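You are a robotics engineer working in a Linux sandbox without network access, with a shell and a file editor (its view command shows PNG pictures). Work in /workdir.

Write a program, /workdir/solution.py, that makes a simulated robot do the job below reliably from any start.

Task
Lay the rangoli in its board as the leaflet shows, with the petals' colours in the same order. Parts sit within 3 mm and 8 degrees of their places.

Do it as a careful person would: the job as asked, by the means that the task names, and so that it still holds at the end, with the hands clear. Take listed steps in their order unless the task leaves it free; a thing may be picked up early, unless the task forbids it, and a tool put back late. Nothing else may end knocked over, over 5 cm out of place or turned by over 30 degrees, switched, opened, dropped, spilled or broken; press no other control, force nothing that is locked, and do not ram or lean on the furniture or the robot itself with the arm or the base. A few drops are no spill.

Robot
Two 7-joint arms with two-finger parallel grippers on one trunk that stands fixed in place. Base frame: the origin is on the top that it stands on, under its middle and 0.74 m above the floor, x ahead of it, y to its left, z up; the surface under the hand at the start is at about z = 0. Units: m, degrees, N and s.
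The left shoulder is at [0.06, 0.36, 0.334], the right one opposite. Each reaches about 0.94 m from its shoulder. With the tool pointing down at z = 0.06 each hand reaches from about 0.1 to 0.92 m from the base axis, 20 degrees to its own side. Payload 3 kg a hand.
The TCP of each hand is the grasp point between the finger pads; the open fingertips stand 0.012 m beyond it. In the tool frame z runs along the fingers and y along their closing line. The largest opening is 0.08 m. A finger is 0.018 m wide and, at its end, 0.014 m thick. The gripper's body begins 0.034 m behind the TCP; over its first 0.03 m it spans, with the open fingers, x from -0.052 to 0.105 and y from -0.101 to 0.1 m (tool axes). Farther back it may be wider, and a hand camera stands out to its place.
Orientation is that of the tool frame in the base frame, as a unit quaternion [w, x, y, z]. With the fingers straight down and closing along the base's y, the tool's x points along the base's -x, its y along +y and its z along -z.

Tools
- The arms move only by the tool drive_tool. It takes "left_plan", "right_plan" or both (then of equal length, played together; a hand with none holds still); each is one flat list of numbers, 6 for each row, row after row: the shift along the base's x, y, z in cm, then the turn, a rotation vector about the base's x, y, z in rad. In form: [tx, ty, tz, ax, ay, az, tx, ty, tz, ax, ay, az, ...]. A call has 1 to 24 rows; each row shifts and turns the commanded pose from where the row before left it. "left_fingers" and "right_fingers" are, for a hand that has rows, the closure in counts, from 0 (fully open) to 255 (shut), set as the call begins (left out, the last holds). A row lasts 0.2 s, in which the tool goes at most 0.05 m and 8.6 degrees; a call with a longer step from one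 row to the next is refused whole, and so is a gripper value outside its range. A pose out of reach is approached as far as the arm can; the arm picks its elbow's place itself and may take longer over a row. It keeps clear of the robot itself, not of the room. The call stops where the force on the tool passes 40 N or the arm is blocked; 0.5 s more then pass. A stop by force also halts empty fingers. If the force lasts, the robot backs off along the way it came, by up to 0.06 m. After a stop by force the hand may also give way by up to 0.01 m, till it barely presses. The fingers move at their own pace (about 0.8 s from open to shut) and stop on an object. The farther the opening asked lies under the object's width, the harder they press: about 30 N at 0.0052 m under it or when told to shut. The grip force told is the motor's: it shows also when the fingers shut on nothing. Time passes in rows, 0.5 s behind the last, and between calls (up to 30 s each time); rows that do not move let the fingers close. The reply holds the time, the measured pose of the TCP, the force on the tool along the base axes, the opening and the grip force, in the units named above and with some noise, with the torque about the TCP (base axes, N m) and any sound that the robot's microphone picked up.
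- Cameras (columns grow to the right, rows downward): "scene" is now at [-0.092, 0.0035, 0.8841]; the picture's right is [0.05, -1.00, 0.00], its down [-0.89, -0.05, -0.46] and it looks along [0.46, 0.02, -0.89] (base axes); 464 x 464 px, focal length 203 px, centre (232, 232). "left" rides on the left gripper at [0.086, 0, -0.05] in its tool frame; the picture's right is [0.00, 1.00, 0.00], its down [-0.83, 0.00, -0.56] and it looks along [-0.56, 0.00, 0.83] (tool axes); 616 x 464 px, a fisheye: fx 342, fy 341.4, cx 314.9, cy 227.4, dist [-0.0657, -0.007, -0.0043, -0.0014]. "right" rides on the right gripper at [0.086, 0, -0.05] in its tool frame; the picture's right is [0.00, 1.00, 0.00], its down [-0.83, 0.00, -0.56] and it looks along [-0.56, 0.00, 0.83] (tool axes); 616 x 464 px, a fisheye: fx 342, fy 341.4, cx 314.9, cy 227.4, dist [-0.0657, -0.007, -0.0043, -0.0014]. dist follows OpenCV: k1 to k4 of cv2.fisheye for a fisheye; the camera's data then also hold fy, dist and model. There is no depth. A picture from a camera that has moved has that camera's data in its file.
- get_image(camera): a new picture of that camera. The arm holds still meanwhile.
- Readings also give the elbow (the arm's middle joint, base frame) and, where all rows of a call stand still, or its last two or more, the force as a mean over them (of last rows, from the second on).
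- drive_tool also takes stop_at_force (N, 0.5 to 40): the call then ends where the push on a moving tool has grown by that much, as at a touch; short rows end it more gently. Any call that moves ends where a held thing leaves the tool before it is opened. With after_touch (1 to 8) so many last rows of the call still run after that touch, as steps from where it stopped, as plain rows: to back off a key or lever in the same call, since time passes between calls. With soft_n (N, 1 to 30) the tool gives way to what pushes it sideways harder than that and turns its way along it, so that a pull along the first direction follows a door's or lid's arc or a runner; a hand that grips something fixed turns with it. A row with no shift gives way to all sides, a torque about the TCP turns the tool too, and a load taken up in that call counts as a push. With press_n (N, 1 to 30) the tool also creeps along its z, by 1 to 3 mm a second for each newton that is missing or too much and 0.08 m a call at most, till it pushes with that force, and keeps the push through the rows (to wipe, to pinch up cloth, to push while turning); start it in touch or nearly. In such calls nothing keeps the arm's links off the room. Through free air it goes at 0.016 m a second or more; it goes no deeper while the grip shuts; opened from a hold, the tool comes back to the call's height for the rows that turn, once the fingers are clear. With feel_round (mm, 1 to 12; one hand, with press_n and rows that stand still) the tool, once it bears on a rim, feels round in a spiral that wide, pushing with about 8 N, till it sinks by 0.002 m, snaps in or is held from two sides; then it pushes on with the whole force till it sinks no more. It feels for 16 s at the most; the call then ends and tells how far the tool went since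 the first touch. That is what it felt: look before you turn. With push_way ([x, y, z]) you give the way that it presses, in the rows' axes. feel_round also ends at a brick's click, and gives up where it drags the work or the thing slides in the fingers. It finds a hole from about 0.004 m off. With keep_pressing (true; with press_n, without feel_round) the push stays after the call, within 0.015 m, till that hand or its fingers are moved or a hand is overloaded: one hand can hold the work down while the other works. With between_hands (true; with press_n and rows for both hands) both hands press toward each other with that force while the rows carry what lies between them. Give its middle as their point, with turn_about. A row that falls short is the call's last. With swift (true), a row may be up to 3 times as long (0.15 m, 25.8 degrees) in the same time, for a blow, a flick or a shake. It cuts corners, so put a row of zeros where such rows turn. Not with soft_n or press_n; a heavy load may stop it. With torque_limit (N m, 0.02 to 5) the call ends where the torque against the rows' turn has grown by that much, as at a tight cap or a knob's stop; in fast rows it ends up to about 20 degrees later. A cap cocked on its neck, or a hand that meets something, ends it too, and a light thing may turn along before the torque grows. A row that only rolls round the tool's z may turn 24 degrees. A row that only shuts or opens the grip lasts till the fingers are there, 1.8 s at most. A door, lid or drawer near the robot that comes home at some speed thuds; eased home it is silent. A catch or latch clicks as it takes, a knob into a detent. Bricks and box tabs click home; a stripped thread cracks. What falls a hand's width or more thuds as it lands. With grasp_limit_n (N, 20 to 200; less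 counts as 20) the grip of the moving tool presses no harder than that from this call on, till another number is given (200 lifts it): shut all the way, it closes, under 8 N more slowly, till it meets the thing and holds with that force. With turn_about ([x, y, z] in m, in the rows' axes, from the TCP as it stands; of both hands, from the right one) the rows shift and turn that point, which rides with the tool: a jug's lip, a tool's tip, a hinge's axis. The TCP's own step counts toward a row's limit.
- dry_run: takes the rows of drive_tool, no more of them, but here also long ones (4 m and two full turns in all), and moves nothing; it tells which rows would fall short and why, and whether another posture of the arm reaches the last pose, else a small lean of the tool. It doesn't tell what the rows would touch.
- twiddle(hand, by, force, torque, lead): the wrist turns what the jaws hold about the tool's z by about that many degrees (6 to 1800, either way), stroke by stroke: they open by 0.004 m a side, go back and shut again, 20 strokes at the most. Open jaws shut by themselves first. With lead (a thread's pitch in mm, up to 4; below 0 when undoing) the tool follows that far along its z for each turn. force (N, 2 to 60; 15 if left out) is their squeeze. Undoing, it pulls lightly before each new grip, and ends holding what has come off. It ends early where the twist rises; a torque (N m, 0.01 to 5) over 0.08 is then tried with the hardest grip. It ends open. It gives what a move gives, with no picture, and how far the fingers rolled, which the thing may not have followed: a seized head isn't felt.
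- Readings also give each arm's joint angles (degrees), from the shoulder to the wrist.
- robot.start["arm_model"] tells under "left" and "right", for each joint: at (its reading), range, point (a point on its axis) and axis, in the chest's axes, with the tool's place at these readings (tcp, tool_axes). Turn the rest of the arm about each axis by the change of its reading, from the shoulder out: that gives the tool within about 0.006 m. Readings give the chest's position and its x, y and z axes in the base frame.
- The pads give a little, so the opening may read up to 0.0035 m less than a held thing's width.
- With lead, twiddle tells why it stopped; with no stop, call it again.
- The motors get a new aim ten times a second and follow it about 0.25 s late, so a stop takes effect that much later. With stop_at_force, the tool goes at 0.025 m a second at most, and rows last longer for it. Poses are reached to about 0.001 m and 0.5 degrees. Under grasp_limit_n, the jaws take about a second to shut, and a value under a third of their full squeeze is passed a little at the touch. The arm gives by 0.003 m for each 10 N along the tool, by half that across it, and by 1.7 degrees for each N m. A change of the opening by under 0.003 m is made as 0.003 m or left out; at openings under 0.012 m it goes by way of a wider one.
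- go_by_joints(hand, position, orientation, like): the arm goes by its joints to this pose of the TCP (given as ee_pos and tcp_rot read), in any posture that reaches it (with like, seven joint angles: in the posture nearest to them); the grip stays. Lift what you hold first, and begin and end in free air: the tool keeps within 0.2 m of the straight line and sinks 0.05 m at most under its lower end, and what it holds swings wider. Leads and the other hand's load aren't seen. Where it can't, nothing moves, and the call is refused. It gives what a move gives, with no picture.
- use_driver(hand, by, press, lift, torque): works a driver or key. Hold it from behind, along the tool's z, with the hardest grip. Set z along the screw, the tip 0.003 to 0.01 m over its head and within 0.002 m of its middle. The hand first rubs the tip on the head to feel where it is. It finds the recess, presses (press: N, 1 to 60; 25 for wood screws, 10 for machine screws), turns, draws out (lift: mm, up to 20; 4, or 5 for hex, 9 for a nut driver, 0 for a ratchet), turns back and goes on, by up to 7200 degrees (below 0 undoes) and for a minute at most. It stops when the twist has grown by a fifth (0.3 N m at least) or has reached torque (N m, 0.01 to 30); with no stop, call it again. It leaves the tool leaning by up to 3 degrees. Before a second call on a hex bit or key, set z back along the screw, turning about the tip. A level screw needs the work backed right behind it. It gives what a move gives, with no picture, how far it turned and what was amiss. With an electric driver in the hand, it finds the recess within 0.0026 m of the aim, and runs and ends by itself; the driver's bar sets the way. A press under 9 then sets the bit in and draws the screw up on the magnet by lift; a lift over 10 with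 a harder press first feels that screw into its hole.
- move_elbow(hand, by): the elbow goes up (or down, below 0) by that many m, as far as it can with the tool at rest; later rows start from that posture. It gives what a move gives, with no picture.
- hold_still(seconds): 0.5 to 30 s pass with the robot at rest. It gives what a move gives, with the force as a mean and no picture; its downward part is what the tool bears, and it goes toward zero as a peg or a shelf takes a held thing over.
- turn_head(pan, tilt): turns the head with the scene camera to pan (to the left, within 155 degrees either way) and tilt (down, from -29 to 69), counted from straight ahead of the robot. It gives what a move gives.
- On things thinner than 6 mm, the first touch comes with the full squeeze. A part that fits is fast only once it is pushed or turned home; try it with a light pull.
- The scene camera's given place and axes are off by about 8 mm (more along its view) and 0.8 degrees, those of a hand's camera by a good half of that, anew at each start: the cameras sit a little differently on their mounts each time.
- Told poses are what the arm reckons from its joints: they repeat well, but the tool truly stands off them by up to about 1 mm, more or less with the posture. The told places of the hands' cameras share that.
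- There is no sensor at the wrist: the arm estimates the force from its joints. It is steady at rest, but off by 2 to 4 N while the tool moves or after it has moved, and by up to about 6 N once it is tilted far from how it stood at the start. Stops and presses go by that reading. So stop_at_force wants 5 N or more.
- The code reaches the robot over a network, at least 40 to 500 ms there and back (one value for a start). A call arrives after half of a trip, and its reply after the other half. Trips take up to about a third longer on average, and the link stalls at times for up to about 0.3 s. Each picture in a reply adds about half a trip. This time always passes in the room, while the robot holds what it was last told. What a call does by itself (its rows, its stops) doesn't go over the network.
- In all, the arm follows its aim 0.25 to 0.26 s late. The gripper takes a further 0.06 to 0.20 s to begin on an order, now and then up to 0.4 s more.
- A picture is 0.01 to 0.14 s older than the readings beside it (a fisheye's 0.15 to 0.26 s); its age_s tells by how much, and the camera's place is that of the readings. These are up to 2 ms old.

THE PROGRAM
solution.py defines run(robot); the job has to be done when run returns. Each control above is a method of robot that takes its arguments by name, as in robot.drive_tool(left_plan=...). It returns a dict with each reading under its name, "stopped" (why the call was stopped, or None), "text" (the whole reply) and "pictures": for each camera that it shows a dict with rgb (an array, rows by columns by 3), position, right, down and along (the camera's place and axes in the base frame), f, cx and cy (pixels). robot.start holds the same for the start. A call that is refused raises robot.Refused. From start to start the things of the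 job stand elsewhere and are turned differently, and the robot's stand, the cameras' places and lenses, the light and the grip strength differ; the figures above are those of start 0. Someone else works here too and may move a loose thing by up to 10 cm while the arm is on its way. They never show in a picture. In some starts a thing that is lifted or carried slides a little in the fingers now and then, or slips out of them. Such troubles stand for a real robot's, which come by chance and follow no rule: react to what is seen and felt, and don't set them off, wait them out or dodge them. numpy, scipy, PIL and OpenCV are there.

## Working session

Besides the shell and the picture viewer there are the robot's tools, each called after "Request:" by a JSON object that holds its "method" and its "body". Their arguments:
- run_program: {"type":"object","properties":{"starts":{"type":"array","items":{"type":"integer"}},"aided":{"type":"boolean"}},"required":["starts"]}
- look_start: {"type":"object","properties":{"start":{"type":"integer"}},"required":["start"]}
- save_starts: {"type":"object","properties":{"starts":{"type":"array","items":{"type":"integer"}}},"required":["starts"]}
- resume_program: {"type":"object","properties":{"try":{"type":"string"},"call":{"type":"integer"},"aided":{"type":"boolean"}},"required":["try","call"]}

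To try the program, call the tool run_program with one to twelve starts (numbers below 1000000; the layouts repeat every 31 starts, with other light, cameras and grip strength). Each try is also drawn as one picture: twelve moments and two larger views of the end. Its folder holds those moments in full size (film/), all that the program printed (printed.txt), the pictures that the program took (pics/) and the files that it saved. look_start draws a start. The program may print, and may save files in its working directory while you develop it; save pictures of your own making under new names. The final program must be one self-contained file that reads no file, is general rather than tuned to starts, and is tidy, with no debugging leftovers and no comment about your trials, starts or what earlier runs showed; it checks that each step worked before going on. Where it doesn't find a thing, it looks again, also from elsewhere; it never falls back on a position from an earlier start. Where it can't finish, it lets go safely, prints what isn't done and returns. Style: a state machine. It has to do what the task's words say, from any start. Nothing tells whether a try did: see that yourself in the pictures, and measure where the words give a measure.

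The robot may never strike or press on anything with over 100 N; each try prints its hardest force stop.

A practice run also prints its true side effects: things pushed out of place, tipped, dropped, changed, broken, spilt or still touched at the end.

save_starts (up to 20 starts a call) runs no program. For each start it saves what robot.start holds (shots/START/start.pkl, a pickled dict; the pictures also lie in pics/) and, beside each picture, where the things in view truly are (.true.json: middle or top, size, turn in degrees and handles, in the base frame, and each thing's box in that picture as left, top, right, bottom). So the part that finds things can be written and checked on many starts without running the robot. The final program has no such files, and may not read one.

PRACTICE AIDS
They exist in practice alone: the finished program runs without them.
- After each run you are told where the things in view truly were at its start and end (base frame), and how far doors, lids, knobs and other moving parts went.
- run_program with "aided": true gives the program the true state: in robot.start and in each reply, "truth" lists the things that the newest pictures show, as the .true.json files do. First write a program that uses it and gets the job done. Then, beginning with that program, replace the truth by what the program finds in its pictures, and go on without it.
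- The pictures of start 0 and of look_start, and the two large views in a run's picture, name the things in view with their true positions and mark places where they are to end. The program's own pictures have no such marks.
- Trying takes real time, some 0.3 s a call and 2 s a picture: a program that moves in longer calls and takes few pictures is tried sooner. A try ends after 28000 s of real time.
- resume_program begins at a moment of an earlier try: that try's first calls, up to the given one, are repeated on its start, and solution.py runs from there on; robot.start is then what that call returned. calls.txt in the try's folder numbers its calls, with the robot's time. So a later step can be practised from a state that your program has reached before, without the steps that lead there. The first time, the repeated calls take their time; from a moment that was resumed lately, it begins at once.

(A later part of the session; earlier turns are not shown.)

```bash
cd /workdir; cat src/a_geometry.py src/b_robot.py src/c_things.py
```

```text
"""Lay a rangoli in its board as the leaflet shows.

The job is a state machine (class Job). It finds the board, calibrates the hand
cameras on the board's dots, reads the leaflet, maps the loose parts and then
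lays them in the leaflet's order: dish, tea light, small petals, large petals.
Lengths are in metres, angles in degrees, poses are 4 x 4 matrices in the base frame.
"""
import time
from dataclasses import dataclass
from functools import cache

import cv2
import numpy as np
from scipy.optimize import least_squares
from scipy.sparse.csgraph import dijkstra
from scipy.spatial.transform import Rotation


# ---------------------------------------------------------------- geometry

def spin(axis, degrees):
    """Rotation matrices about a coordinate axis."""
    angle = np.radians(np.asarray(degrees, float))
    i, j = (axis + 1) % 3, (axis + 2) % 3
    matrix = np.zeros(angle.shape + (3, 3))
    matrix[..., axis, axis] = 1
    matrix[..., i, i] = matrix[..., j, j] = np.cos(angle)
    matrix[..., j, i] = np.sin(angle)
    matrix[..., i, j] = -np.sin(angle)
    return matrix


def join(place, axes):
    """Poses from places and rotation matrices."""
    shape = np.broadcast_shapes(np.shape(place)[:-1], np.shape(axes)[:-2])
    matrix = np.zeros(shape + (4, 4))
    matrix[..., :3, :3], matrix[..., :3, 3], matrix[..., 3, 3] = axes, place, 1
    return matrix


def pose(x=0.0, y=0.0, z=0.0, yaw=0.0, pitch=0.0, roll=0.0):
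    place = np.stack(np.broadcast_arrays(x, y, z), -1)
    return join(place, spin(2, yaw) @ spin(1, pitch) @ spin(0, roll))


def carry(frame, points):
    """Points given in a frame (or in many frames), in the frame's parent."""
    return points @ np.swapaxes(frame[..., :3, :3], -1, -2) + frame[..., None, :3, 3]


def yaw_of(frame):
    return np.degrees(np.arctan2(frame[1, 0], frame[0, 0]))


def lean_of(frame):
    return np.degrees(np.arccos(np.clip(frame[2, 2], -1, 1)))


def wrap(degrees, period=360.0):
    return (degrees + period / 2) % period - period / 2


def apart(first, second):
    """Distance of two poses as seen from above."""
    return float(np.linalg.norm(first[:2, 3] - second[:2, 3]))


def raised(frame, by):
    return pose(z=by) @ frame


def levelled(frame, z=0.0):
    return pose(frame[0, 3], frame[1, 3], z, yaw_of(frame))


def grid(*axes):
    return np.stack(np.meshgrid(*axes, indexing="ij"), -1).reshape(-1, len(axes))


def circle(radius, z, count):
    angle = np.arange(count) * 2 * np.pi / count
    return np.stack([radius * np.cos(angle), radius * np.sin(angle), np.full(count, z)], -1)


def teardrop(half_length, swell, z, count, power=1.0, shift=0.0):
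    """A petal's contour, anticlockwise from its tip, which points along x."""
    t = (np.arange(count) + 0.5) * 2 * np.pi / count
    return np.stack([shift + half_length * np.cos(t), swell * np.sin(t) * np.sin(t / 2) ** power,
                     np.full(count, z)], -1)


def to_posts(points, posts):
    """Distance of points from the nearest upright cylinder (rows of x, y, radius, top)."""
    if not len(posts):
        return np.full(points.shape[:-1], np.inf)
    posts = np.asarray(posts)
    side = np.hypot(points[..., 0, None] - posts[:, 0], points[..., 1, None] - posts[:, 1]) - posts[:, 2]
    above = points[..., 2, None] - posts[:, 3]
    return np.where((side > 0) & (above > 0), np.hypot(side, above), np.maximum(side, above)).min(-1)


def to_box(points, low, high):
    out = np.maximum(low - points, points - high)
    return np.linalg.norm(np.maximum(out, 0), axis=-1) + np.minimum(out.max(-1), 0)


# ---------------------------------------------------------------- the robot's build

HANDS = ("left", "right")
OTHER = {"left": "right", "right": "left"}
MIRROR = {"left": -1, "right": 1}
SHOULDER = {"left": np.array([0.06, 0.36, 0.334]), "right": np.array([0.06, -0.36, 0.334])}
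UPPER_ARM, ELBOW_OFFSET, FOREARM, WRIST_OFFSET, TOOL_LENGTH = 0.316, 0.0825, 0.384, 0.088, 0.207
JOINT_LOW = np.array([-135, -92, -120, 25, -157, -24, -202.0])
JOINT_HIGH = np.array([135, 92, 120, 167.5, 157, 172, 112.0])
FULL_OPENING, FINGERTIP, FINGER_HALF_WIDTH = 0.08, 0.0124, 0.009
DOWNWARD = np.diag([-1.0, 1.0, -1.0, 1.0])          # tool axes with the camera on the -x side
CAMERA_ON_TOOL = np.array([0.086, 0.0, -0.05])
SIGHT_LINE = spin(1, -25.0)[:, 2]                   # through the middle of what the fingers leave of its picture
KEEP_OUT = (0.065, 0.353, 0.092)                    # x, y and radius round a column that the controller forbids


def beads(link, first, last, radius, count):
    return [(link, *centre, radius) for centre in np.linspace(first, last, count)]


# The body as balls: link number, centre in that link's axes, radius.
LINK_BALLS = np.array(
    beads(0, (0, 0, -0.19), (0, 0, -0.07), 0.058, 4) + beads(0, (0, -0.03, 0), (0, -0.072, 0), 0.058, 2)
    + beads(1, (0, 0.03, 0), (0, 0.072, 0), 0.058, 2) + beads(1, (0, 0, 0.08), (0, 0, 0.2), 0.058, 4)
    + beads(2, (-0.0825, 0, -0.08), (0, 0.03, 0), 0.056, 3) + [(2, 0, 0.058, 0, 0.053)]
    + beads(3, (0, -0.02, 0), (0, -0.058, 0), 0.053, 2) + beads(3, (-0.06, -0.01, 0.05), (-0.0825, 0, 0.11), 0.056, 2)
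    + beads(4, (0, 0, -0.23), (0, 0.02, -0.19), 0.055, 2) + beads(4, (0, 0.065, -0.15), (0, 0.085, -0.06), 0.035, 3)
    + beads(4, (0, 0.03, 0), (0, 0.08, 0), 0.05, 2)
    + [(5, 0, -0.005, 0, 0.048)] + beads(5, (-0.088, 0, -0.04), (-0.088, 0, 0.04), 0.047, 3))
PALM_BALLS = np.array(
    [(6, 0, 0, -0.135, 0.046), (6, 0.06, 0, -0.084, 0.012), (6, 0.093, 0, -0.067, 0.024)]
    + beads(6, (0, -0.07, -0.125), (0, 0.07, -0.125), 0.028, 2)
    + beads(6, (0, -0.078, -0.082), (0, 0.078, -0.082), 0.029, 5)
    + beads(6, (0, -0.083, -0.054), (0, 0.083, -0.054), 0.022, 9)
    + beads(6, (-0.036, 0, -0.058), (-0.036, 0, -0.075), 0.02, 2))
BODY_BALLS = np.vstack([LINK_BALLS, PALM_BALLS])
BALL_LINK, BALL_RADIUS = BODY_BALLS[:, 0].astype(int), BODY_BALLS[:, 4]
FOLDING_PAIRS = np.nonzero(BALL_LINK[None] - np.maximum(BALL_LINK, 1)[:, None] >= 3)
FINGER_BALLS = np.array([(x, y, z, 0.004) for x in (-0.006, 0.006) for y in (0.004, 0.011) for z in (0.0084, -0.001)]
                        + [(0, 0.012, -0.014, 0.01), (0, 0.015, -0.027, 0.012)])


def hand_balls(opening):
    """Palm, camera and fingers in the tool frame: rows of centre and radius."""
    finger = FINGER_BALLS + [0, opening / 2, 0, 0]
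    return np.vstack([PALM_BALLS[:, 1:], finger, finger * [1, -1, 1, 1]])


def link_frames(hand, joints):
    """Poses of the seven links; the last is the tool's."""
    joints = np.asarray(joints, float)
    axes = [spin(2, MIRROR[hand] * joints[..., 0])]
    for i in range(1, 7):
        axes.append(axes[-1] @ (spin(1, joints[..., i]) if i % 2 else spin(2, MIRROR[hand] * joints[..., i])))
    shoulder = np.broadcast_to(SHOULDER[hand], joints.shape[:-1] + (3,))
    elbow = shoulder + axes[2] @ [ELBOW_OFFSET, 0, UPPER_ARM]
    wrist = elbow + axes[3] @ [-ELBOW_OFFSET, 0, FOREARM]
    tool = wrist + axes[5] @ [-WRIST_OFFSET, 0, TOOL_LENGTH]
    return join(np.stack([shoulder, shoulder, elbow, elbow, wrist, wrist, tool], -2), np.stack(axes, -3))


def tool_pose(hand, joints):
    return link_frames(hand, joints)[..., 6, :, :]


def body_centres(hand, joints):
    frames = link_frames(hand, joints)[..., BALL_LINK, :3, :]
    local = BODY_BALLS[:, 1:4] * [1, MIRROR[hand], 1]
    return np.einsum("...nij,nj->...ni", frames[..., :3], local) + frames[..., 3]


def postures(hand, tool):
    """Joint angles that reach a tool pose: closed form, for a sweep of the last joint."""
    side, last = MIRROR[hand], np.arange(JOINT_LOW[6], JOINT_HIGH[6], 1.5)
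    x6, y6, z6 = np.moveaxis(tool[:3, :3] @ spin(2, -side * last), -1, 0)
    wrist = tool[:3, 3] - TOOL_LENGTH * z6 + WRIST_OFFSET * x6 - SHOULDER[hand]
    upper, fore = np.hypot(UPPER_ARM, ELBOW_OFFSET), np.hypot(FOREARM, ELBOW_OFFSET)
    found = []
    with np.errstate(invalid="ignore", divide="ignore"):
        q4 = (np.arccos(((wrist ** 2).sum(1) - upper ** 2 - fore ** 2) / (2 * upper * fore))
              + np.arctan2(ELBOW_OFFSET, UPPER_ARM) + np.arctan2(ELBOW_OFFSET, FOREARM))
        along = ELBOW_OFFSET * np.sin(q4) + FOREARM + UPPER_ARM * np.cos(q4)
        across = ELBOW_OFFSET * (np.cos(q4) - 1) - UPPER_ARM * np.sin(q4)
        a, b = (wrist * z6).sum(1), -(wrist * x6).sum(1)
        for branch in (-1, 1):
            q6 = np.arctan2(b, a) + branch * np.arccos(along / np.hypot(a, b))
            z4 = np.cos(q6)[:, None] * z6 - np.sin(q6)[:, None] * x6
            x4 = (wrist - along[:, None] * z4) / across[:, None]
            y4 = np.cross(z4, x4)
            q5 = np.arctan2(-(y6 * x4).sum(1), (y6 * y4).sum(1))
            z3 = np.cos(q4)[:, None] * z4 - np.sin(q4)[:, None] * x4
            x3 = np.cross(y4, z3)
            for flip in (1, -1):
                found.append(np.degrees(np.stack([
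                    side * np.arctan2(flip * z3[:, 1], flip * z3[:, 0]), flip * np.arccos(z3[:, 2]),
                    side * np.arctan2(flip * y4[:, 2], -flip * x3[:, 2]), q4, side * q5,
                    (q6 + np.pi / 2) % (2 * np.pi) - np.pi / 2, np.radians(last)], -1)))
        found = np.vstack(found)
        return found[((found >= JOINT_LOW) & (found <= JOINT_HIGH)).all(1)]


def awkwardness(joints):
    """0 for an upright elbow and a plain wrist; it grows with twist and near the joints' stops."""
    room = np.minimum(joints - JOINT_LOW, JOINT_HIGH - joints)
    return ((np.clip(1 - room / 14, 0, None) ** 2).sum(-1) * 1.5
            + np.abs(joints[..., 4]) / 60 + np.abs(joints[..., 2]) / 90)


def joint_distance(first, second):
    return np.linalg.norm((first - second) * [1.5, 1.5, 1, 1.2, 0.8, 0.8, 0.5], axis=-1) / 150


def column_gap(tool, balls):
    """How far a hand stays outside of what is forbidden round the arms' columns."""
    centres = carry(tool, balls[:, :3])
    x, y, radius = KEEP_OUT
    return (np.hypot(centres[..., 0] - x, np.abs(centres[..., 1]) - y) - radius - balls[:, 3]).min(-1)


def to_trunk(points):
    """Distance from the arms' feet and the head's pole."""
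    mirrored = np.concatenate([points[..., :1], np.abs(points[..., 1:2]), points[..., 2:]], -1)
    pole_x = -0.01 - 0.14 * np.clip(points[..., 2] - 0.1, 0, None)
    return np.min([to_posts(mirrored, [(0.06, 0.36, 0.072, 0.06), (0.06, 0.36, 0.06, 0.14), (0, 0, 0.05, 0.07)]),
                   to_box(mirrored, (-0.095, 0.265, 0), (0.06, 0.455, 0.03)),
                   to_box(mirrored, (-0.095, 0.295, 0), (0.05, 0.425, 0.11)),
                   to_box(points, (-0.06, -0.03, 0.07), (0.065, 0.03, 0.115)),
                   np.hypot(points[..., 0] - pole_x, points[..., 1]) - 0.03], 0)


# ---------------------------------------------------------------- the things

BOARD_RADIUS, BOARD_TOP, RIM_TOP = 0.152, 0.017, 0.023
BOARD_DOTS = np.array([(radius * np.cos(angle), radius * np.sin(angle), 0.0187)
                       for sector in np.radians(np.arange(0, 360, 60))
                       for radius, angle in [(0.102, sector), (0.140, sector)]
                       + [(0.144, sector + 0.1 * step) for step in (-3, -2, -1, 1, 2, 3)]])
DISH_FLOOR, DISH_DOTS = 0.014, circle(0.02315, 0.0205, 12)
LEAFLET_WIDTH, LEAFLET_DEPTH, LEAFLET_HEIGHT, LEAFLET_SLANT = 0.42, 0.193, 0.265, 28.0
MUG_RADIUS, MUG_WITH_HANDLE, MUG_HEIGHT = 0.043, 0.075, 0.081
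WORKPLACE_HALF_WIDTH, CLUTTER_HEIGHT = 0.8, 0.22        # farther aside of the board, other people's things may stand
PAGE = pose(pitch=LEAFLET_SLANT - 90)       # in the leaflet's frame; x runs up the page, y to its left


@dataclass(frozen=True, eq=False)
class Shape:
    """A kind of part. Its frame lies in the middle of its underside, x towards a petal's tip."""
    name: str
    length: float
    width: float
    height: float
    waist: float        # where along x it is widest
    bare: float         # so much of its foot has to stand out of the fingers to go into its place
    posts: tuple        # upright cylinders that make it up: x, radius, top
    ring: float = 0.0   # distance of its pockets from the board's middle

    @property
    def round(self):
        return not self.ring

    def outline(self):
        if self.round:
            return circle(self.width / 2, 0, 72)
        return teardrop(self.length / 2, 0.635 * self.width, 0, 72, 0.88)


LARGE = Shape("large petal", 0.067, 0.038, 0.020, -0.011, 0.0075,
              ((-0.014, 0.0195, 0.022), (0.004, 0.0165, 0.022), (0.024, 0.009, 0.022)), 0.1055)
SMALL = Shape("small petal", 0.042, 0.024, 0.020, -0.007, 0.0075,
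              ((-0.009, 0.0123, 0.022), (0.003, 0.0103, 0.022), (0.015, 0.006, 0.022)), 0.0595)
DISH = Shape("lamp dish", 0.052, 0.052, 0.020, 0.0, 0.0075, ((0.0, 0.026, 0.022),))
LIGHT = Shape("tea light", 0.036, 0.036, 0.017, 0.0, 0.0092, ((0.0, 0.0185, 0.018), (0.0, 0.006, 0.035)))
LAYING_ORDER = (DISH, LIGHT, SMALL, LARGE)


@dataclass(eq=False)
class Part:
    shape: Shape
    colour: str
    frame: np.ndarray
    seen_from: float = 1.0      # distance of the camera that placed it
    sureness: float = 1.0       # share of its marks that were found

    def __str__(self):
        return f"{self.colour} {self.shape.name}"

    def posts(self):
        x, radius, top = np.array(self.shape.posts).T
        centres = carry(self.frame, np.stack([x, 0 * x, top], -1))
        return np.column_stack([centres[:, :2], radius, centres[:, 2]])

    def balls(self):
        """Its lower half as balls in its own frame."""
        return np.array([(x, 0, radius, radius) for x, radius, _ in self.shape.posts])


@dataclass(eq=False)
class Slot:
    shape: Shape
    colour: str
    on_board: np.ndarray

    def __str__(self):
        where = "in the middle" if self.shape.round else f"at {yaw_of(self.on_board):.0f} degrees"
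        return f"{self.colour} {self.shape.name} {where}"

    def takes(self, part):
        return (part.shape, part.colour) == (self.shape, self.colour)

    def holds(self, part, board):
        """Whether the part lies in this slot, and all the way down."""
        off = np.linalg.inv(board @ self.on_board) @ part.frame
        x, y, z = (off @ pose(z=0.01))[:3, 3] - [0, 0, 0.01]
        return (self.takes(part) and np.hypot(x, y) < 0.0026 and z < 0.002 and lean_of(off) < 4.5
                and (self.shape.round or abs(yaw_of(off)) < 7))


class World:
    """What is known to stand on the table, and how far balls keep clear of it."""

    def __init__(self):
        self.board = None
        self.leaflet = None         # middle of its front foot; x runs to its back
        self.parts = []
        self.mug = None
        self.unknown_below = LEAFLET_HEIGHT + 0.02

    def foot_height(self, place, shape):
        """How high a part's underside lies if it stands at this place."""
        from_middle = np.linalg.norm(place[:2] - self.board[:2, 3])
        if from_middle > BOARD_RADIUS:
            return 0.0
        return BOARD_TOP + DISH_FLOOR * (shape is LIGHT and from_middle < DISH.width / 2)

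    def to_leaflet(self, points):
        x, y, z = np.moveaxis((points - self.leaflet[:3, 3]) @ self.leaflet[:3, :3], -1, 0)
        face = np.max([x * PAGE[0, 2] + z * PAGE[2, 2], x - LEAFLET_DEPTH, z - LEAFLET_HEIGHT], 0)
        edge = np.abs(y) - LEAFLET_WIDTH / 2
        return np.where((face > 0) & (edge > 0), np.hypot(face, edge), np.maximum(face, edge))

    def to_tall(self, points):
        distance = to_posts(points, [] if self.mug is None else [(*self.mug[:2], MUG_WITH_HANDLE, MUG_HEIGHT)])
        if self.board is not None:
            aside = np.abs(points[..., 1] - self.board[1, 3])
            distance = np.minimum(distance, np.maximum(WORKPLACE_HALF_WIDTH - aside, points[..., 2] - CLUTTER_HEIGHT))
        return distance if self.leaflet is None else np.minimum(distance, self.to_leaflet(points))

    def to_low(self, points, without=()):
        posts = [post for part in self.parts if part not in without for post in part.posts()]
        if self.board is not None:
            posts.append((*self.board[:2, 3], BOARD_RADIUS, RIM_TOP))
        return np.minimum(to_posts(points, posts), points[..., 2] - self.unknown_below)

    def hand_gap(self, tool, balls, without=()):
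        """Clearance of the hand at tool poses; below 0 it is too near to something."""
        centres, radius = carry(tool, balls[:, :3]), balls[:, 3]
        trunk = np.minimum(np.hypot(centres[..., 0], centres[..., 1]) - 0.038, to_trunk(centres) - 0.004)
        margin = np.where(radius > 0.015, 0.003, 0.001)
        gap = np.min([self.to_low(centres, without) - margin, self.to_tall(centres) - 0.008, trunk], 0)
        return np.minimum((gap - radius).min(-1), column_gap(tool, balls))

    def arm_gap(self, hand, joints, other_joints):
        """Clearance of an arm's links from the things, the trunk, each other and the other arm."""
        centres = body_centres(hand, joints)
        first, second = FOLDING_PAIRS
        folded = (np.linalg.norm(centres[..., first, :] - centres[..., second, :], axis=-1)
                  - BALL_RADIUS[first] - BALL_RADIUS[second]).min(-1)
        outer, radius = centres[..., BALL_LINK >= 2, :], BALL_RADIUS[BALL_LINK >= 2]
        other = body_centres(OTHER[hand], other_joints)
        to_other = (np.linalg.norm(outer[..., None, :] - other, axis=-1) - BALL_RADIUS).min(-1) - 0.03
        things = np.minimum(self.to_tall(outer) - 0.02, outer[..., 2] - self.unknown_below - 0.07)
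        things = np.where(BALL_LINK[BALL_LINK >= 2] < 6, things, np.inf)
        return np.minimum(folded - 0.025, (np.min([things, to_other, to_trunk(outer)], 0) - radius).min(-1))
```

```bash
cd /workdir; cat src/e_planner.py src/h_arms.py
```

```text
# ---------------------------------------------------------------- planning

CARRY_HEIGHT = 0.10         # of the tool, over the table and over the board
LOOK_ABOVE = 0.05           # the last look at a part is taken this far above its grip
TRAVEL_GAP = 0.012          # kept on top of the margins while the arm goes by its joints
AWKWARD = 7.5               # from this cost on, it may be better to set a part aside and take it anew
PARKED = np.array([28.0, -22.0, -82.0, 112.0, -22.0, 70.0, -45.0])


@dataclass(eq=False)
class Grip:
    on_part: np.ndarray     # the tool in the part's frame
    width: float
    cost: float


@dataclass(eq=False)
class Reach:
    """A tool pose at the table, with the postures that stand above it and can go down to it."""
    grip: Grip
    tool: np.ndarray
    top: np.ndarray
    opening: float
    joints: np.ndarray
    costs: np.ndarray


@dataclass(eq=False)
class Errand:
    """A part, the hand and grip that take it, and where it goes: a slot or a free spot."""
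    part: Part
    hand: str
    pick: Reach
    pick_joints: np.ndarray
    goal: np.ndarray
    slot: Slot
    cost: float


def grip_at(shape, yaw, tilt, bare, offset=0.0, cost=0.0):
    """A grip at a part's waist, or offset along the pads, that leaves so much of its foot bare."""
    waist = pose(x=shape.waist, yaw=yaw) @ pose(x=offset)
    outline = carry(np.linalg.inv(waist), shape.outline())
    pinched = outline[np.abs(outline[:, 0]) < FINGER_HALF_WIDTH + 0.002, 1]
    drop = FINGERTIP * np.cos(np.radians(tilt)) + FINGER_HALF_WIDTH * abs(np.sin(np.radians(tilt)))
    place = pose(y=(pinched.min() + pinched.max()) / 2, z=bare + drop * (1 - 0.004 * abs(tilt) * (shape is not LIGHT)))
    return Grip(waist @ place @ pose(pitch=tilt) @ DOWNWARD, np.ptp(pinched), cost + abs(tilt) / 9)


@cache
def laying_grips(shape):
    """Groups of grips that serve to lay a part; a round part may change its grip within a group."""
    if shape.round:
        return [[grip_at(shape, yaw, tilt, shape.bare) for yaw in range(0, 360, 15)]
                for tilt in ((0,) if shape is LIGHT else (0, 15, -15))]
    return [[grip_at(shape, yaw, tilt, shape.bare, 0.002 * np.cos(np.radians(yaw)))]
            for tilt in (0, 15, -15) for yaw in (0, 180)]


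@cache
def shifting_grips(shape):
    """Groups of grips that serve to move a part out of a tight place, the safest first."""
    groups = []
    for tilt in (0, -15, 15, -24, -30, 30, 45):
        for offset in (0, -0.005, 0.005, 0.009 * np.sign(tilt))[:4 if abs(tilt) > 20 else 3]:
            grips = [grip_at(shape, yaw, tilt, 0.005, offset,
                             200 * abs(offset) + (0 if shape.round else min(abs(wrap(yaw, 180)) / 10, 4)))
                     for yaw in range(0, 360, 10)]
            groups += [grips] if shape.round else [[grip] for grip in grips]
    return sorted(groups, key=lambda group: group[0].cost)


def cheapest(errands):
    return min(filter(None, errands), key=lambda errand: errand.cost, default=None)


class Planner:
    def __init__(self, world, joints_of, can_take):
        self.world = world
        self.joints_of = joints_of
        self.can_take = can_take    # asks the controller whether a hand may be at a pose at all
        self.failed = []            # hand, tool pose and posture that the robot could not take
        self.random = np.random.default_rng(0)

    def free_postures(self, hand, tool, other_joints=PARKED):
        joints = postures(hand, tool)
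        failed = [failed_joints for failed_hand, failed_tool, failed_joints in self.failed if failed_hand == hand
                  and apart(failed_tool, tool) < 0.02 and np.abs(failed_tool - tool)[:3, :3].max() < 0.3]
        for failed_joints in failed:
            joints = joints[joint_distance(joints, failed_joints) > 0.4 * len(failed) ** 2]
        joints = joints[np.argsort(awkwardness(joints))[:60]]
        return joints[self.world.arm_gap(hand, joints, other_joints) > 0]

    def reach(self, hand, grip, tool, above, plays, without):
        """How the hand gets down to a tool pose, with the first finger play that has room; or None."""
        if np.linalg.norm(tool[:2, 3] - SHOULDER[hand][:2]) > 0.93:
            return None
        column = np.array([tool, raised(tool, 0.012), raised(tool, above - 0.02)])
        for play in plays:
            opening = min(grip.width + 2 * play, FULL_OPENING)
            gap = self.world.hand_gap(column, hand_balls(opening), without).min()
            if gap >= 0:
                break
        else:
            return None
        low = self.free_postures(hand, tool)
        if not len(low):
            return None
        aside = np.vstack([np.zeros(3), circle(TRAVEL_GAP + 0.001, 0, 12)])
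        tops = pose(*aside.T) @ raised(tool, above)
        top = tops[np.minimum(self.world.hand_gap(tops, hand_balls(opening), without), TRAVEL_GAP).argmax()]
        high = self.free_postures(hand, top)
        if not len(high):
            return None
        step = joint_distance(high[:, None], low[None])
        costs = awkwardness(high) + (awkwardness(low) + 4 * step + 1e3 * (step > 0.3)).min(1)
        best = np.argsort(costs)[:8]
        best = best[costs[best] < 1e3]
        squeeze = max(0.02 - column_gap(tool, hand_balls(opening)), 0)
        if not len(best) or (squeeze and not self.can_take(hand, tool)):
            return None
        return Reach(grip, tool, top, opening, high[best], costs[best] / 2 + 150 * (plays[0] - play) + 75 * squeeze)

    def pick_reach(self, hand, part, grip, without=()):
        return self.reach(hand, grip, part.frame @ grip.on_part, LOOK_ABOVE, (0.009, 0.006, 0.004, 0.0025),
                          (part, *without))

    def place_reach(self, hand, part, grip, goal):
        tool = goal @ grip.on_part
        beneath = [other for other in self.world.parts if other.shape is DISH and apart(other.frame, goal) < 0.01]
        return self.reach(hand, grip, tool, max(CARRY_HEIGHT - tool[2, 3], 0.06), (0.004, 0.002), (part, *beneath))

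    def hover(self, hand, part, grip, goal):
        """The best posture above a goal from which a held part can be set down there, and its reach."""
        best, best_cost = (None, None), np.inf
        for turn in range(0, 360, 5) if part.shape.round else (0,):
            reach = self.place_reach(hand, part, Grip(pose(yaw=turn) @ grip.on_part, grip.width, 0), goal)
            if reach:
                costs = reach.costs + joint_distance(reach.joints, self.joints_of(hand))
                if costs.min() < best_cost:
                    best, best_cost = (reach.joints[costs.argmin()], reach), costs.min()
        return best

    def errands(self, part, hand, groups, goals):
        """For each group of grips and each goal (pose, slot), the cheapest errand if there is one."""
        for group in groups:
            picks = [reach for grip in group if (reach := self.pick_reach(hand, part, grip))]
            if not picks:
                continue
            for goal, slot in goals:
                best = None
                for place in filter(None, (self.place_reach(hand, part, grip, goal) for grip in group)):
                    for pick in picks:
                        costs = (pick.costs + 0.3 * joint_distance(pick.joints, self.joints_of(hand))
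                                 + (place.costs + joint_distance(pick.joints[:, None], place.joints[None])).min(1))
                        if best is None or costs.min() + pick.grip.cost < best.cost:
                            best = Errand(part, hand, pick, pick.joints[costs.argmin()], goal, slot,
                                          costs.min() + pick.grip.cost)
                if best:
                    yield best

    def laying(self, part, slots, working_hand):
        """The best errand that takes the part straight to one of the slots, or None."""
        goals = [(self.world.board @ slot.on_board, slot) for slot in slots if slot.takes(part)]
        best = None
        for group in laying_grips(part.shape):
            for hand in HANDS:
                change = 0.8 * (hand != working_hand)
                if best is None or best.cost > group[0].cost + change:
                    for errand in self.errands(part, hand, [group], goals):
                        errand.cost += change
                        if best is None or errand.cost < best.cost:
                            best = errand
        return best

    def shifting(self, part, slots, spots):
        """The best errand that takes the part to a free spot, or None. Its cost includes laying it from there."""

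        @cache
        def laying_cost(x, y, yaw):
            frame, part.frame = part.frame, pose(x, y, yaw=yaw)
            errand = self.laying(part, slots, None)
            part.frame = frame
            return errand.cost if errand else np.inf

        layers = [hand for hand in HANDS if any(
            self.place_reach(hand, part, grip, self.world.board @ slot.on_board)
            for slot in slots if slot.takes(part) for group in laying_grips(part.shape) for grip in group)]
        if not layers:
            return None
        spots = {hand: self.spots_for(part, spots, hand, layers, part.frame[:2, 3]) for hand in HANDS}
        yaws = yaw_of(part.frame) + np.array([0] if part.shape.round else [0, 45, -45, 90, -90])
        best, tries = None, 0
        for group in shifting_grips(part.shape):
            if best and (best.cost < group[0].cost + 5 or tries > 5):
                break
            for hand in HANDS:
                goals = [(pose(*spot, yaw=yaw), None) for spot in spots[hand] for yaw in yaws]
                errands = sorted(self.errands(part, hand, [group], goals), key=lambda errand: errand.cost)
                tries += bool(errands)
                for errand in errands:
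                    if best is None or errand.cost + 1.5 < best.cost:
                        errand.cost += laying_cost(*errand.goal[:2, 3], yaw_of(errand.goal))
                        if errand.cost < (best.cost if best else np.inf):
                            best = errand
        return best

    def spots_for(self, part, spots, hand, next_hands, near):
        """A few bare spots with room for the fingers, near a place and at an easy distance from the arms."""
        points = np.column_stack([spots, np.full(len(spots), 0.012)])
        posts = [post for other in self.world.parts if other is not part for post in other.posts()]
        posts.append((*self.world.board[:2, 3], BOARD_RADIUS - 0.005, 1))
        room = np.minimum(to_posts(points, posts), self.world.to_tall(points) - 0.06)
        to_arm = {name: np.linalg.norm(spots - SHOULDER[name][:2], axis=1) for name in HANDS}
        strain = {name: 4 * np.clip(np.abs(to_arm[name] - 0.52) - 0.17, 0, None) for name in HANDS}
        cost = (np.linalg.norm(spots - near, axis=1) + 8 * np.clip(0.075 - room, 0, None)
                + strain[hand] + 2 * np.min([strain[name] for name in next_hands], 0)
                + 6 * np.clip(0.27 - np.minimum(*to_arm.values()), 0, None))
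        usable = (room > part.shape.length / 2 + 0.018) & (to_trunk(points) > 0.14)
        chosen = []
        for spot in spots[usable][np.argsort(cost[usable])]:
            if len(chosen) < 4 and all(np.linalg.norm(spot - other) > 0.1 for other in chosen):
                chosen.append(spot)
        return chosen

    def viewpoint(self, hand, target, distance, yaws, tilts):
        """The best posture whose camera has the target in the clear middle of its picture, or None."""
        best, best_cost = None, np.inf
        for rank, tilt in enumerate(tilts):
            for yaw in yaws:
                tool = pose(*target, yaw=yaw, pitch=tilt) @ DOWNWARD @ pose(*-(CAMERA_ON_TOOL + distance * SIGHT_LINE))
                if self.world.hand_gap(tool, hand_balls(FULL_OPENING)) > 0.02:
                    joints = self.free_postures(hand, tool)
                    costs = awkwardness(joints) + joint_distance(joints, self.joints_of(hand)) + 0.4 * rank
                    if len(joints) and costs.min() < best_cost:
                        best, best_cost = joints[costs.argmin()], costs.min()
        return best

    def lookouts(self, hand, height):
        """Easy postures all round an arm's column from which its camera looks down."""
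        found = []
        for azimuth, radius in grid(np.arange(-110, 111, 22), (0.3, 0.42, 0.56)):
            for yaw, tilt in ((180, 25), (180, 0), (0, 0), (90, 10), (-90, 10)):
                tool = (pose(*SHOULDER[hand][:2], yaw=azimuth) @ pose(x=radius, z=height, yaw=yaw, pitch=tilt)
                        @ DOWNWARD @ pose(*-CAMERA_ON_TOOL))
                if tool[0, 3] > -0.05 and abs(tool[1, 3]) < 0.8 and self.world.hand_gap(tool, hand_balls(FULL_OPENING)) > 0.02:
                    found += [joints for joints in self.free_postures(hand, tool)[:1] if awkwardness(joints) < 1.2]
        return found

    def route(self, hand, goal, opening, load=None):
        """Postures from the present one to the goal, with free straight ways in joint space between them.

        load: balls of a held part in the tool frame. It is carried low and level where that can be done.
        """
        start, other = self.joints_of(hand), self.joints_of(OTHER[hand])
        balls = hand_balls(opening) if load is None else np.vstack([hand_balls(opening), load])
        ends = tool_pose(hand, np.array([start, goal]))

        def slack(joints):
            return np.stack([self.world.arm_gap(hand, joints, other),
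                             self.world.hand_gap(tool_pose(hand, joints), balls) - TRAVEL_GAP], -1)

        allowed = np.minimum(slack(np.array([start, goal])).min(0) - 0.001, 0)

        def free(joints):
            return (slack(joints) >= allowed).all(-1)

        def way(first, second):
            return np.linspace(first, second, int(np.abs(second - first).max() / 2) + 3)

        direct = way(start, goal)
        if free(direct).all() and (load is None or tool_pose(hand, direct)[:, 2, 3].max() < ends[:, 2, 3].max() + 0.04):
            return [goal]
        for spread in (0, 18, 40):
            nodes = self.waypoints(hand, start, goal, spread)
            nodes = np.vstack([start, goal, nodes[free(nodes)]])
            lengths = joint_distance(nodes[:, None], nodes[None])
            costs = lengths + 0.1
            if load is not None:
                tool = tool_pose(hand, nodes)
                burden = 8 * np.clip(tool[:, 2, 3] - CARRY_HEIGHT, 0, None) + 3 * (1 + tool[:, 2, 2])
                costs += lengths * (burden[:, None] + burden[None] + lengths)
            path = self.shortest_path(nodes, costs, lambda i, j: (slack(way(nodes[i], nodes[j])) - allowed).min(-1))
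            if path:
                return list(nodes[path[1:]])
        return None

    @staticmethod
    def shortest_path(nodes, costs, slack_along):
        """From node 0 to node 1. Ways are tried only when they lie on the best path that is left."""
        checked, spans = set(), nodes[None] - nodes[:, None]
        for _ in range(200):
            before = dijkstra(costs, indices=1, return_predecessors=True)[1]
            if before[0] < 0:
                break
            path = [0]
            while path[-1] != 1:
                path.append(before[path[-1]])
            for i, j in zip(path, path[1:]):
                slack = np.zeros(1) if (i, j) in checked else slack_along(i, j)
                if slack.min() < 0:
                    blocked = (nodes[i] + spans[i, j] * slack.argmin() / (len(slack) - 1) - nodes)[:, None]
                    share = np.clip((blocked * spans).sum(-1) / ((spans ** 2).sum(-1) + 1e-9), 0, 1)
                    costs[joint_distance(share[..., None] * spans, blocked) < -0.7 * slack.min()] = 0
                    costs[i, j] = costs[j, i] = 0
                    break
                checked.add((i, j))
            else:
                return path
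        return None

    def waypoints(self, hand, start, goal, spread):
        """Postures near the straight way between two others: swung round the column, raised, or scattered."""
        column = SHOULDER[hand][:2]
        ends = tool_pose(hand, np.array([start, goal]))[:, :3, 3]
        offsets = ends[:, :2] - column
        polar = np.column_stack([np.linalg.norm(offsets, axis=1), np.arctan2(offsets[:, 1], offsets[:, 0]), ends[:, 2]])
        nodes = []
        for share in np.linspace(0, 1, 7):
            between = start + share * (goal - start)
            tool = tool_pose(hand, between)
            radius, azimuth, height = polar[0] + share * (polar[1] - polar[0])
            for out, up in grid((0, -0.1, 0.05, 0.15), (0, 0.04, 0.12, 0.28)):
                tool[:3, 3] = *(column + (radius + out) * np.array([np.cos(azimuth), np.sin(azimuth)])), height + up
                joints = postures(hand, tool)
                if len(joints):
                    nodes.append(joints[joint_distance(joints, between).argmin()])
        if spread:
            nodes += list(np.linspace(start, goal, 250) + self.random.normal(0, spread, (250, 7)))
        return np.clip(np.reshape(nodes, (-1, 7)), JOINT_LOW, JOINT_HIGH)


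# ---------------------------------------------------------------- driving the robot

ROW_TIME, MOST_ROWS = 0.2, 24
TOUCH_FORCE = 8.0


class Arms:
    """The robot's controls in terms of poses, with its last readings."""

    def __init__(self, robot):
        self.robot, self.reading = robot, robot.start
        self.aim = {hand: self.tool(hand) for hand in HANDS}
        self.verdicts = {}

    def joints(self, hand):
        return np.array(self.reading[f"{hand}_joint angles"], float)

    def tool(self, hand):
        w, x, y, z = self.reading[f"{hand}_tcp_rot"]
        return join(np.array(self.reading[f"{hand}_ee_pos"], float), Rotation.from_quat([x, y, z, w]).as_matrix())

    def width(self, hand):
        return self.reading[f"{hand}_width"]

    def rows(self, hand, legs):
        """Rows that lead from the present aim through the legs, each a pose and a speed."""
        rows, last = [], self.aim[hand]
        for target, speed in legs:
            shift = target[:3, 3] - last[:3, 3]
            turn = Rotation.from_matrix(target[:3, :3] @ last[:3, :3].T).as_rotvec()
            count = int(max(np.linalg.norm(shift) / (speed * ROW_TIME), np.degrees(np.linalg.norm(turn)) / 7)) + 1
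            rows += [np.r_[shift * 100, turn] / count] * count
            last = target
        return np.array(rows)

    def in_reach(self, hand, *targets):
        rows = self.rows(hand, [(target, 0.2) for target in targets])[:MOST_ROWS]
        return "fall short" not in self.robot.dry_run(**{f"{hand}_plan": rows.ravel().tolist()})["text"]

    def can_take(self, hand, tool):
        """Whether any posture of the arm reaches a pose."""
        key = hand, tool.round(3).tobytes()
        if key not in self.verdicts:
            text = self.robot.dry_run(**{f"{hand}_plan": self.rows(hand, [(tool, 1)]).sum(0).tolist()})["text"]
            self.verdicts[key] = "fall short" not in text or "another posture" in text
        return self.verdicts[key]

    def drive(self, hand, *legs, feeling=False, opening=None):
        """Moves along straight legs. Returns whether the hand went all the way."""
        rows, extras = self.rows(hand, legs), {}
        if feeling:
            extras["stop_at_force"] = TOUCH_FORCE
        if opening is not None:
            extras[f"{hand}_fingers"] = round(255 * (1 - min(opening / FULL_OPENING, 1)))
        for first in range(0, len(rows), MOST_ROWS):
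            plan = rows[first:first + MOST_ROWS].ravel().tolist()
            self.reading = self.robot.drive_tool(**{f"{hand}_plan": plan}, **extras)
            if self.reading["stopped"]:
                break
        arrived = not self.reading["stopped"] and np.linalg.norm((self.tool(hand) - legs[-1][0])[:3, 3]) < 0.004
        self.aim[hand] = legs[-1][0] if arrived else self.tool(hand)
        return arrived

    def fingers(self, hand, opening):
        self.drive(hand, (self.aim[hand], 1), opening=opening)

    def wait(self, seconds):
        self.reading = self.robot.hold_still(seconds=seconds)

    def swing(self, hand, goal, splits=3):
        """Goes straight through joint space, in pieces short enough for the controller to take them so."""
        way = np.linspace(self.joints(hand), goal, 13)
        places = tool_pose(hand, way)[:, :3, 3]
        sinks = places[:, 2].min() < places[[0, -1], 2].min() - 0.006
        bulges = np.linalg.norm(places - np.linspace(places[0], places[-1], 13), axis=1).max() > 0.13
        middle = way[places[:, 2].argmin() if sinks else 6]
        if (sinks or bulges) and splits:
            return self.swing(hand, middle, splits - 1) and self.swing(hand, goal, splits - 1)
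        target = tool_pose(hand, goal)
        x, y, z, w = Rotation.from_matrix(target[:3, :3]).as_quat().tolist()
        try:
            self.reading = self.robot.go_by_joints(hand=hand, position=target[:3, 3].tolist(),
                                                   orientation=[w, x, y, z], like=goal.tolist())
        except self.robot.Refused:
            long = splits and np.abs(goal - way[0]).max() > 25
            return bool(long) and self.swing(hand, middle, splits - 1) and self.swing(hand, goal, splits - 1)
        arrived = not self.reading["stopped"] and np.linalg.norm((self.tool(hand) - target)[:3, 3]) < 0.006
        self.aim[hand] = target if arrived else self.tool(hand)
        return arrived

    def view(self, camera):
        """A picture taken after the arm has come to rest."""
        time.sleep(0.35)
        picture = self.robot.get_image(camera=camera)["pictures"][camera]
        return View(picture, camera, self.tool(camera), self.width(camera)) if camera in HANDS else View(picture)
```

```bash
cd /workdir; cat src/d_view.py src/f_board.py; cat dev_show.sh dev_sub.py dev_log.py
```

```text
# ---------------------------------------------------------------- pictures

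class View:
    """A picture with its camera. For a hand camera, `clear` leaves out the hand and the dark corners."""

    def __init__(self, picture, hand=None, tool=None, opening=FULL_OPENING):
        u, _, v = np.linalg.svd(np.array([picture[axis] for axis in ("right", "down", "along")], float).T)
        self.told = join(np.array(picture["position"], float), u @ v)
        self.focal = np.array([picture["f"], picture.get("fy", picture["f"])])
        self.centre = np.array([picture["cx"], picture["cy"]])
        self.distortion = np.array(picture["dist"], float) if picture.get("model") == "fisheye" else None
        self.raw = np.asarray(picture["rgb"], np.float32)
        self.hand, self.tool, self.opening = hand, tool, opening
        self.correct(np.eye(4), 1)

    def correct(self, mount_error, gains):
        """Applies what is known of the camera's seat on its mount and of its colour cast."""
        self.frame, self.rgb, self.paints = self.told @ mount_error, self.raw * np.float32(gains), {}
        self.clear = np.full(self.rgb.shape[:2], self.hand is None, np.uint8)
        if self.hand:
            cv2.circle(self.clear, self.centre.round().astype(int), int(0.9 * self.focal[0]), 1, -1)
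            self.clear[:4] = self.clear[-4:] = 0
            balls = hand_balls(self.opening)
            balls = balls[(np.abs(balls[:, 0]) < 0.02) & (balls[:, 2] > -0.06)]
            centres = carry(self.tool, balls[:, :3])
            for pixel, radius in zip(self.project(centres), (balls[:, 3] + 0.003) * self.scale(centres)):
                cv2.circle(self.clear, pixel.round().astype(int), int(radius), 0, -1)
        return self

    def paint(self, colour):
        if colour not in self.paints:
            self.paints[colour] = cv2.GaussianBlur(np.maximum(paint(self.rgb, colour), 0), (0, 0), 0.6)
        return self.paints[colour]

    @property
    def place(self):
        return self.frame[:3, 3]

    def scale(self, points):
        """Pixels for a metre at these points."""
        return self.focal[0] / np.linalg.norm(points - self.place, axis=-1)

    def project(self, points, frame=None):
        frame = self.frame if frame is None else frame
        local = (points - frame[:3, 3]) @ frame[:3, :3]
        if self.distortion is None:
            return self.centre + self.focal * local[..., :2] / np.maximum(local[..., 2:], 1e-3)
        off_axis = np.hypot(local[..., :1], local[..., 1:2]) + 1e-9
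        angle = np.minimum(np.arctan2(off_axis, local[..., 2:]), 1.4)
        bent = angle * np.polyval([*self.distortion[::-1], 1], angle ** 2)
        return self.centre + self.focal * local[..., :2] * bent / off_axis

    def ground(self, pixels, height):
        """Where the rays of pixels come down to a height."""
        flat = (np.reshape(pixels, (-1, 1, 2)) - self.centre) / self.focal
        if self.distortion is not None:
            flat = cv2.fisheye.undistortPoints(flat, np.eye(3), self.distortion)
        rays = np.column_stack([flat[:, 0], np.ones(len(flat))]) @ self.frame[:3, :3].T
        return self.place + rays * (height - self.place[2]) / np.minimum(rays[:, 2:], -1e-3)

    def sample(self, image, points, frame=None):
        return read_pixels(image, self.project(points, frame))

    def sees(self, points, world, frame=None):
        """Whether points lie in the clear part of the picture, with nothing known in between."""
        place = (self.frame if frame is None else frame)[:3, 3]
        between = points[..., None, :] + np.linspace(0, 0.8, 9)[:, None] * (place - points)[..., None, :]
        columns = [(*shoulder[:2], 0.07, 0.42) for shoulder in SHOULDER.values()]
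        gap = np.minimum(to_trunk(between), to_posts(between, columns))
        if world.leaflet is not None:
            gap = np.minimum(gap, world.to_leaflet(between))
        return (self.sample(self.clear, points, frame) > 0) & (gap.min(-1) > 0.003)


def read_pixels(image, pixels):
    """Interpolated values of an image at pixels of any shape; 0 outside it."""
    flat = pixels.reshape(-1, 2).astype(np.float32)
    padded = np.vstack([flat, np.zeros((1000 - len(flat) % 1000, 2), np.float32)]).reshape(-1, 1000, 2)
    values = cv2.remap(image, padded, None, cv2.INTER_LINEAR).reshape(-1, *image.shape[2:])
    return values[:len(flat)].reshape(pixels.shape[:-1] + image.shape[2:])


# ---------------------------------------------------------------- finding the board and the leaflet

HUES = {"red": 0, "orange": 15, "yellow": 44, "green": 133, "blue": 218, "pink": 328}
# The leaflet's six pictures: middle on the page, radius and brightness. The last shows the rangoli from above.
PANELS = np.array([(0.197, 0.138, 0.052, 0.15), (0.197, 0.0, 0.052, 0.5), (0.197, -0.137, 0.052, 0.5),
                   (0.056, 0.139, 0.048, 0.5), (0.073, 0.0, 0.06, 0.15), (0.067, -0.135, 0.054, 0.15)])


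def paint(rgb, colour):
    """How strongly pixels show a colour."""
    if colour == "white":
        return rgb.min(-1)
    hue = np.radians(HUES[colour] - np.array([0, 120, 240]))
    return rgb @ np.float32(np.cos(hue)) - 1.5 * np.abs(rgb @ np.float32(np.sin(hue)))


def purity(rgb, colour):
    """The same, whatever the exposure."""
    return paint(rgb, colour) / (rgb.max(-1) + 40)


def saturation(rgb):
    return np.ptp(rgb, axis=-1) / (rgb.max(-1) + 40)


def spread_of(spans, steps):
    """Changes of pose on a grid: spans and steps go with the first arguments of pose()."""
    return grid(*(np.arange(-round(span / step), round(span / step) + 1) * step for span, step in zip(spans, steps)))


def best_match(view, image, points, tones, near, spans, steps):
    """The level pose at which a pattern of points and tones fits an image best, and how well (up to 1)."""
    spans, steps = np.array(spans, float), np.array(steps, float)
    for _ in range(3):
        frames = pose(*(spread_of(spans, steps) + [*near[:3, 3], yaw_of(near)]).T)
        smooth = cv2.GaussianBlur(image, (0, 0), max(0.4 * steps[0] * view.scale(near[:3, 3]), 0.5))
        pixels = view.project(carry(frames, points))
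        shown = read_pixels(view.clear, pixels).astype(float)
        seen, meant = (shown * (values - (shown * values).sum(1, keepdims=True) / (shown.sum(1, keepdims=True) + 1e-9))
                       for values in (read_pixels(smooth, pixels), tones))
        scores = (seen * meant).sum(1) / (np.linalg.norm(seen, axis=1) * np.linalg.norm(meant, axis=1) + 1e-9)
        scores *= np.minimum(shown.mean(1) / 0.5, 1)
        near = frames[scores.argmax()]
        spans, steps = np.where(spans > 0, steps, 0), steps / 3
    return near, scores.max()


def spot_board(view, near, span):
    """The board as a dark red disc, or None. Its turn stays unknown."""
    inner = np.vstack([circle(radius, BOARD_TOP, count) for radius, count in ((0.05, 8), (0.1, 16), (0.138, 32))])
    outer = circle(0.172, 0, 32)
    redness = np.clip(purity(view.rgb, "red"), 0, 0.2)
    board, score = best_match(view, redness, np.vstack([inner, outer]), np.r_[np.ones(len(inner)), np.zeros(len(outer))],
                              near, (span, span, 0, 0), (0.015, 0.015, 1, 1))
    return board if score > 0.5 else None


def spot_rims(view, near):
    """The board by the white rims of its pockets, or None."""
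    def rims(out):
        return np.vstack([circle(0.026 + out, RIM_TOP, 12)]
                         + [carry(pose(yaw=turn + first), teardrop(a + out, b + out, RIM_TOP, count, shift=shape.ring))
                            for shape, first, a, b, count in ((SMALL, 0, 0.021, 0.0156, 8), (LARGE, 30, 0.0335, 0.0247, 12))
                            for turn in range(0, 360, 60)])

    white, dark = rims(0.0035), rims(-0.003)
    board, score = best_match(view, paint(view.rgb, "white"), np.vstack([white, dark]),
                              np.r_[np.ones(len(white)), np.zeros(len(dark))], near,
                              (0.016, 0.016, 0.008, 30), (0.004, 0.004, 0.008, 3))
    return board if score > 0.5 else None


def sight_dots(view, colour, dots, frame):
    """Those of a thing's dots that show near their expected places, and their pixels."""
    patch = spread_of((0.004, 0.004, 0), (0.0005, 0.0005, 1))
    patch = patch[np.linalg.norm(patch, axis=1) < 0.0041]
    places = dots
    for _ in range(3):
        values = view.sample(view.paint(colour), carry(frame, places[:, None] + patch))
        low, high = np.percentile(values, 30, axis=1), values.max(1)
        weights = np.clip(values - (0.6 * low + 0.4 * high)[:, None], 1e-6, None)
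        weights /= weights.sum(1, keepdims=True)
        places = places + weights @ patch
    good = ((weights @ (patch ** 2).sum(1) < 0.0021 ** 2) & (high > 1.4 * low + 8)
            & view.sample(view.clear, carry(frame, places[:, None] + patch / 2)).all(1)
            & (np.linalg.norm(places - dots, axis=1) < 0.005))
    return dots[good], view.project(carry(frame, places[good]))


def adjust(frame, misfit, spread):
    """The pose near `frame` with the least misfit in pixels, outliers aside.

    spread: by how much the arguments of pose() may be expected to change.
    """
    change, step = np.zeros(6), 1e-3
    for _ in range(8):
        trials = misfit(frame @ pose(*((change + step * np.eye(7, 6)) * spread).T)).reshape(7, -1)
        error, slopes = trials[6], (trials[:6] - trials[6]) / step
        weighted = slopes / (1 + (error / max(0.6, 1.5 * np.median(np.abs(error)))) ** 2)
        change -= np.linalg.solve(weighted @ slopes.T + np.eye(6), weighted @ error + change)
    return frame @ pose(*change * spread)


def fit_dots(view, colour, all_dots, near, spread, fewest):
    """The exact pose of a dotted thing as this camera sees it, or None."""
    frame = near
    for _ in range(2):
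        dots, pixels = sight_dots(view, colour, all_dots, frame)
        if len(dots) < fewest:
            return None
        frame = adjust(near, lambda trial: view.project(carry(trial, dots)) - pixels, spread)
    errors = np.linalg.norm(view.project(carry(frame, dots)) - pixels, axis=1)
    return frame if (errors < max(1.2, 0.0006 * view.scale(frame[:3, 3]))).sum() >= fewest else None


def measure_board(view, near):
    fewest = max(0.45 * view.sample(view.clear, carry(near, BOARD_DOTS)).sum(), 10)
    return fit_dots(view, "white", BOARD_DOTS, near, np.array([0.01, 0.01, 0.002, 3, 0.2, 0.2]), fewest)


def locate_board(view, near, span):
    """The board's exact pose within a span of where it was, or None. Of its six like turns, the nearest."""
    board = spot_board(view, levelled(near), span)
    for step in (spot_rims, measure_board):
        board = None if board is None else step(view, board)
    return None if board is None else board @ pose(yaw=-60 * round((yaw_of(board) - yaw_of(near)) / 60))


def calibrate(views, board):
    """How a hand's camera really sits on its mount, from views of the board out of different directions."""
    spread = np.array([0.005, 0.005, 0.005, 0.5, 0.5, 0.5, 0.02, 0.02, 0.0001, 5])
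    board = levelled(board)
    sightings = [(view, *sight_dots(view, "white", BOARD_DOTS, seen)) for view, seen in views]

    def residuals(change):
        mount, place = pose(*(change * spread)[:6]), board @ pose(*(change * spread)[6:])
        return np.concatenate([(view.project(carry(place, dots), view.told @ mount) - pixels).ravel()
                               for view, dots, pixels in sightings] + [change])

    change = least_squares(residuals, np.zeros(10), loss="soft_l1").x * spread
    return pose(*change[:6]), board @ pose(*change[6:])


def spot_leaflet(view, near, spans):
    """The leaflet by its six round pictures, or None."""
    page = grid(np.linspace(0.012, 0.252, 13), np.linspace(-0.2, 0.2, 21), [0])
    inside = np.clip(0.5 + (PANELS[:, 2] - np.linalg.norm(page[:, None, :2] - PANELS[:, :2], axis=-1)) / 0.008, 0, 1)
    leaflet, score = best_match(view, view.rgb[..., 1].copy(), carry(PAGE, page), 1 - inside @ (1 - PANELS[:, 3]),
                                near, spans, (0.02, 0.02, 1, 8))
    return leaflet if score > 0.6 else None


def read_design(view, leaflet):
    """The slots with the colours that the leaflet's view from above gives them, or None where it is unclear.

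    What is up on the page lies along the board's first large pocket.
    """
    middle, radius = leaflet @ PAGE @ pose(*PANELS[-1, :2]), PANELS[-1, 2]
    disc = np.vstack([circle(0.93 * radius, 0, 32), circle(1.07 * radius, 0, 32)])
    frames = middle @ pose(*spread_of((0.012, 0.012, 0.006), (0.001, 0.001, 0.003)).T)
    brightness = view.sample(view.paint("white"), carry(frames, disc))
    middle = frames[(brightness[:, 32:] - brightness[:, :32]).sum(1).argmax()]
    slots = [Slot(DISH, "red", pose(z=BOARD_TOP)), Slot(LIGHT, "white", pose(z=BOARD_TOP + DISH_FLOOR))]
    for shape, first in ((SMALL, 0), (LARGE, 30)):
        patch = grid(np.linspace(-0.3, 0.1, 7) * shape.length, np.linspace(-0.3, 0.3, 7) * shape.width, [0])
        for turn in range(first, 360, 60):
            on_board = pose(yaw=turn) @ pose(x=shape.ring, z=BOARD_TOP)
            points = carry(middle, carry(pose(yaw=-30) @ levelled(on_board), patch) * radius / BOARD_RADIUS)
            rgb = view.sample(view.rgb, points)
            ranking = sorted((np.percentile(purity(rgb, name), 75), name) for name in HUES if name != "red")
            (second, _), (best, colour) = ranking[-2:]
            if best < max(0.1, 1.3 * second) or not view.sample(view.clear, points).all():
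                return None
            slots.append(Slot(shape, colour, on_board))
    return slots


def colour_gains(views):
    """Gains that make the board's white rims neutral in a camera's pictures."""
    ring = circle(0.0295, RIM_TOP, 24)
    white = np.median([view.sample(view.raw, carry(board, ring)) for view, board in views], axis=1).sum(0)
    return white.mean() / white
grep -v -E "seen-true|held-true|     down|^Laid|mounts|To be laid|leaflet's|posture off|stand_back|find_board|calibrate|read_leaflet" runs/$1/out.txt | sed 's/it found no way there; nothing moved/noway/; s/  */ /g; s/\. / /g' | cut -c1-${2:-190}
def sub(f,a,b):
    f='/workdir/src/'+f if not f.startswith('dev') else '/workdir/'+f
    s=open(f).read(); assert s.count(a)==1,(f,s.count(a),a); open(f,'w').write(s.replace(a,b))
def between(f,a,b,new):
    f='/workdir/src/'+f if not f.startswith('dev') else '/workdir/'+f
    s=open(f).read(); i=s.index(a); j=s.index(b,i); open(f,'w').write(s[:i]+new+s[j:])
import pickle,time,numpy as np
class Logged:
    """records every call and reply"""
    def __init__(s,robot,verbose=True):
        s._r=robot; s.start=robot.start; s.Refused=robot.Refused; s.log=[('start',{},robot.start)]; s.truth=robot.start.get('truth'); s.verbose=verbose; s.tag=None
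    def __getattr__(s,name):
        f=getattr(s._r,name)
        def call(**kw):
            try: r=f(**kw)
            except s.Refused as e:
                s.log.append((name,kw,('refused',str(e)))); print('   REFUSED',name,kw.get('hand'),np.round(kw.get('position',0),3),np.round(kw.get('like',0)),str(e)[:200]); raise
            if r.get('truth'): s.truth=r['truth']
            r=dict(r); r['tag']=s.tag
            s.log.append((name,kw,r))
            if r.get('stopped'): print('   STOPPED',name,r['stopped'][:75])
            if name=='dry_run' and 'short' in r['text'] and len(kw[next(iter(kw))])>6: print('   DRY',r['text'][:300])
            if name=='go_by_joints':
                d=np.abs(np.array(r[kw['hand']+'_joint angles'])-kw['like']).max()
                if d>8: print('   posture off by',round(d),np.round(kw['like']),r[kw['hand']+'_joint angles'])
            return r
        return call
    def save(s): pickle.dump(s.log,open('log.pkl','wb'))
```

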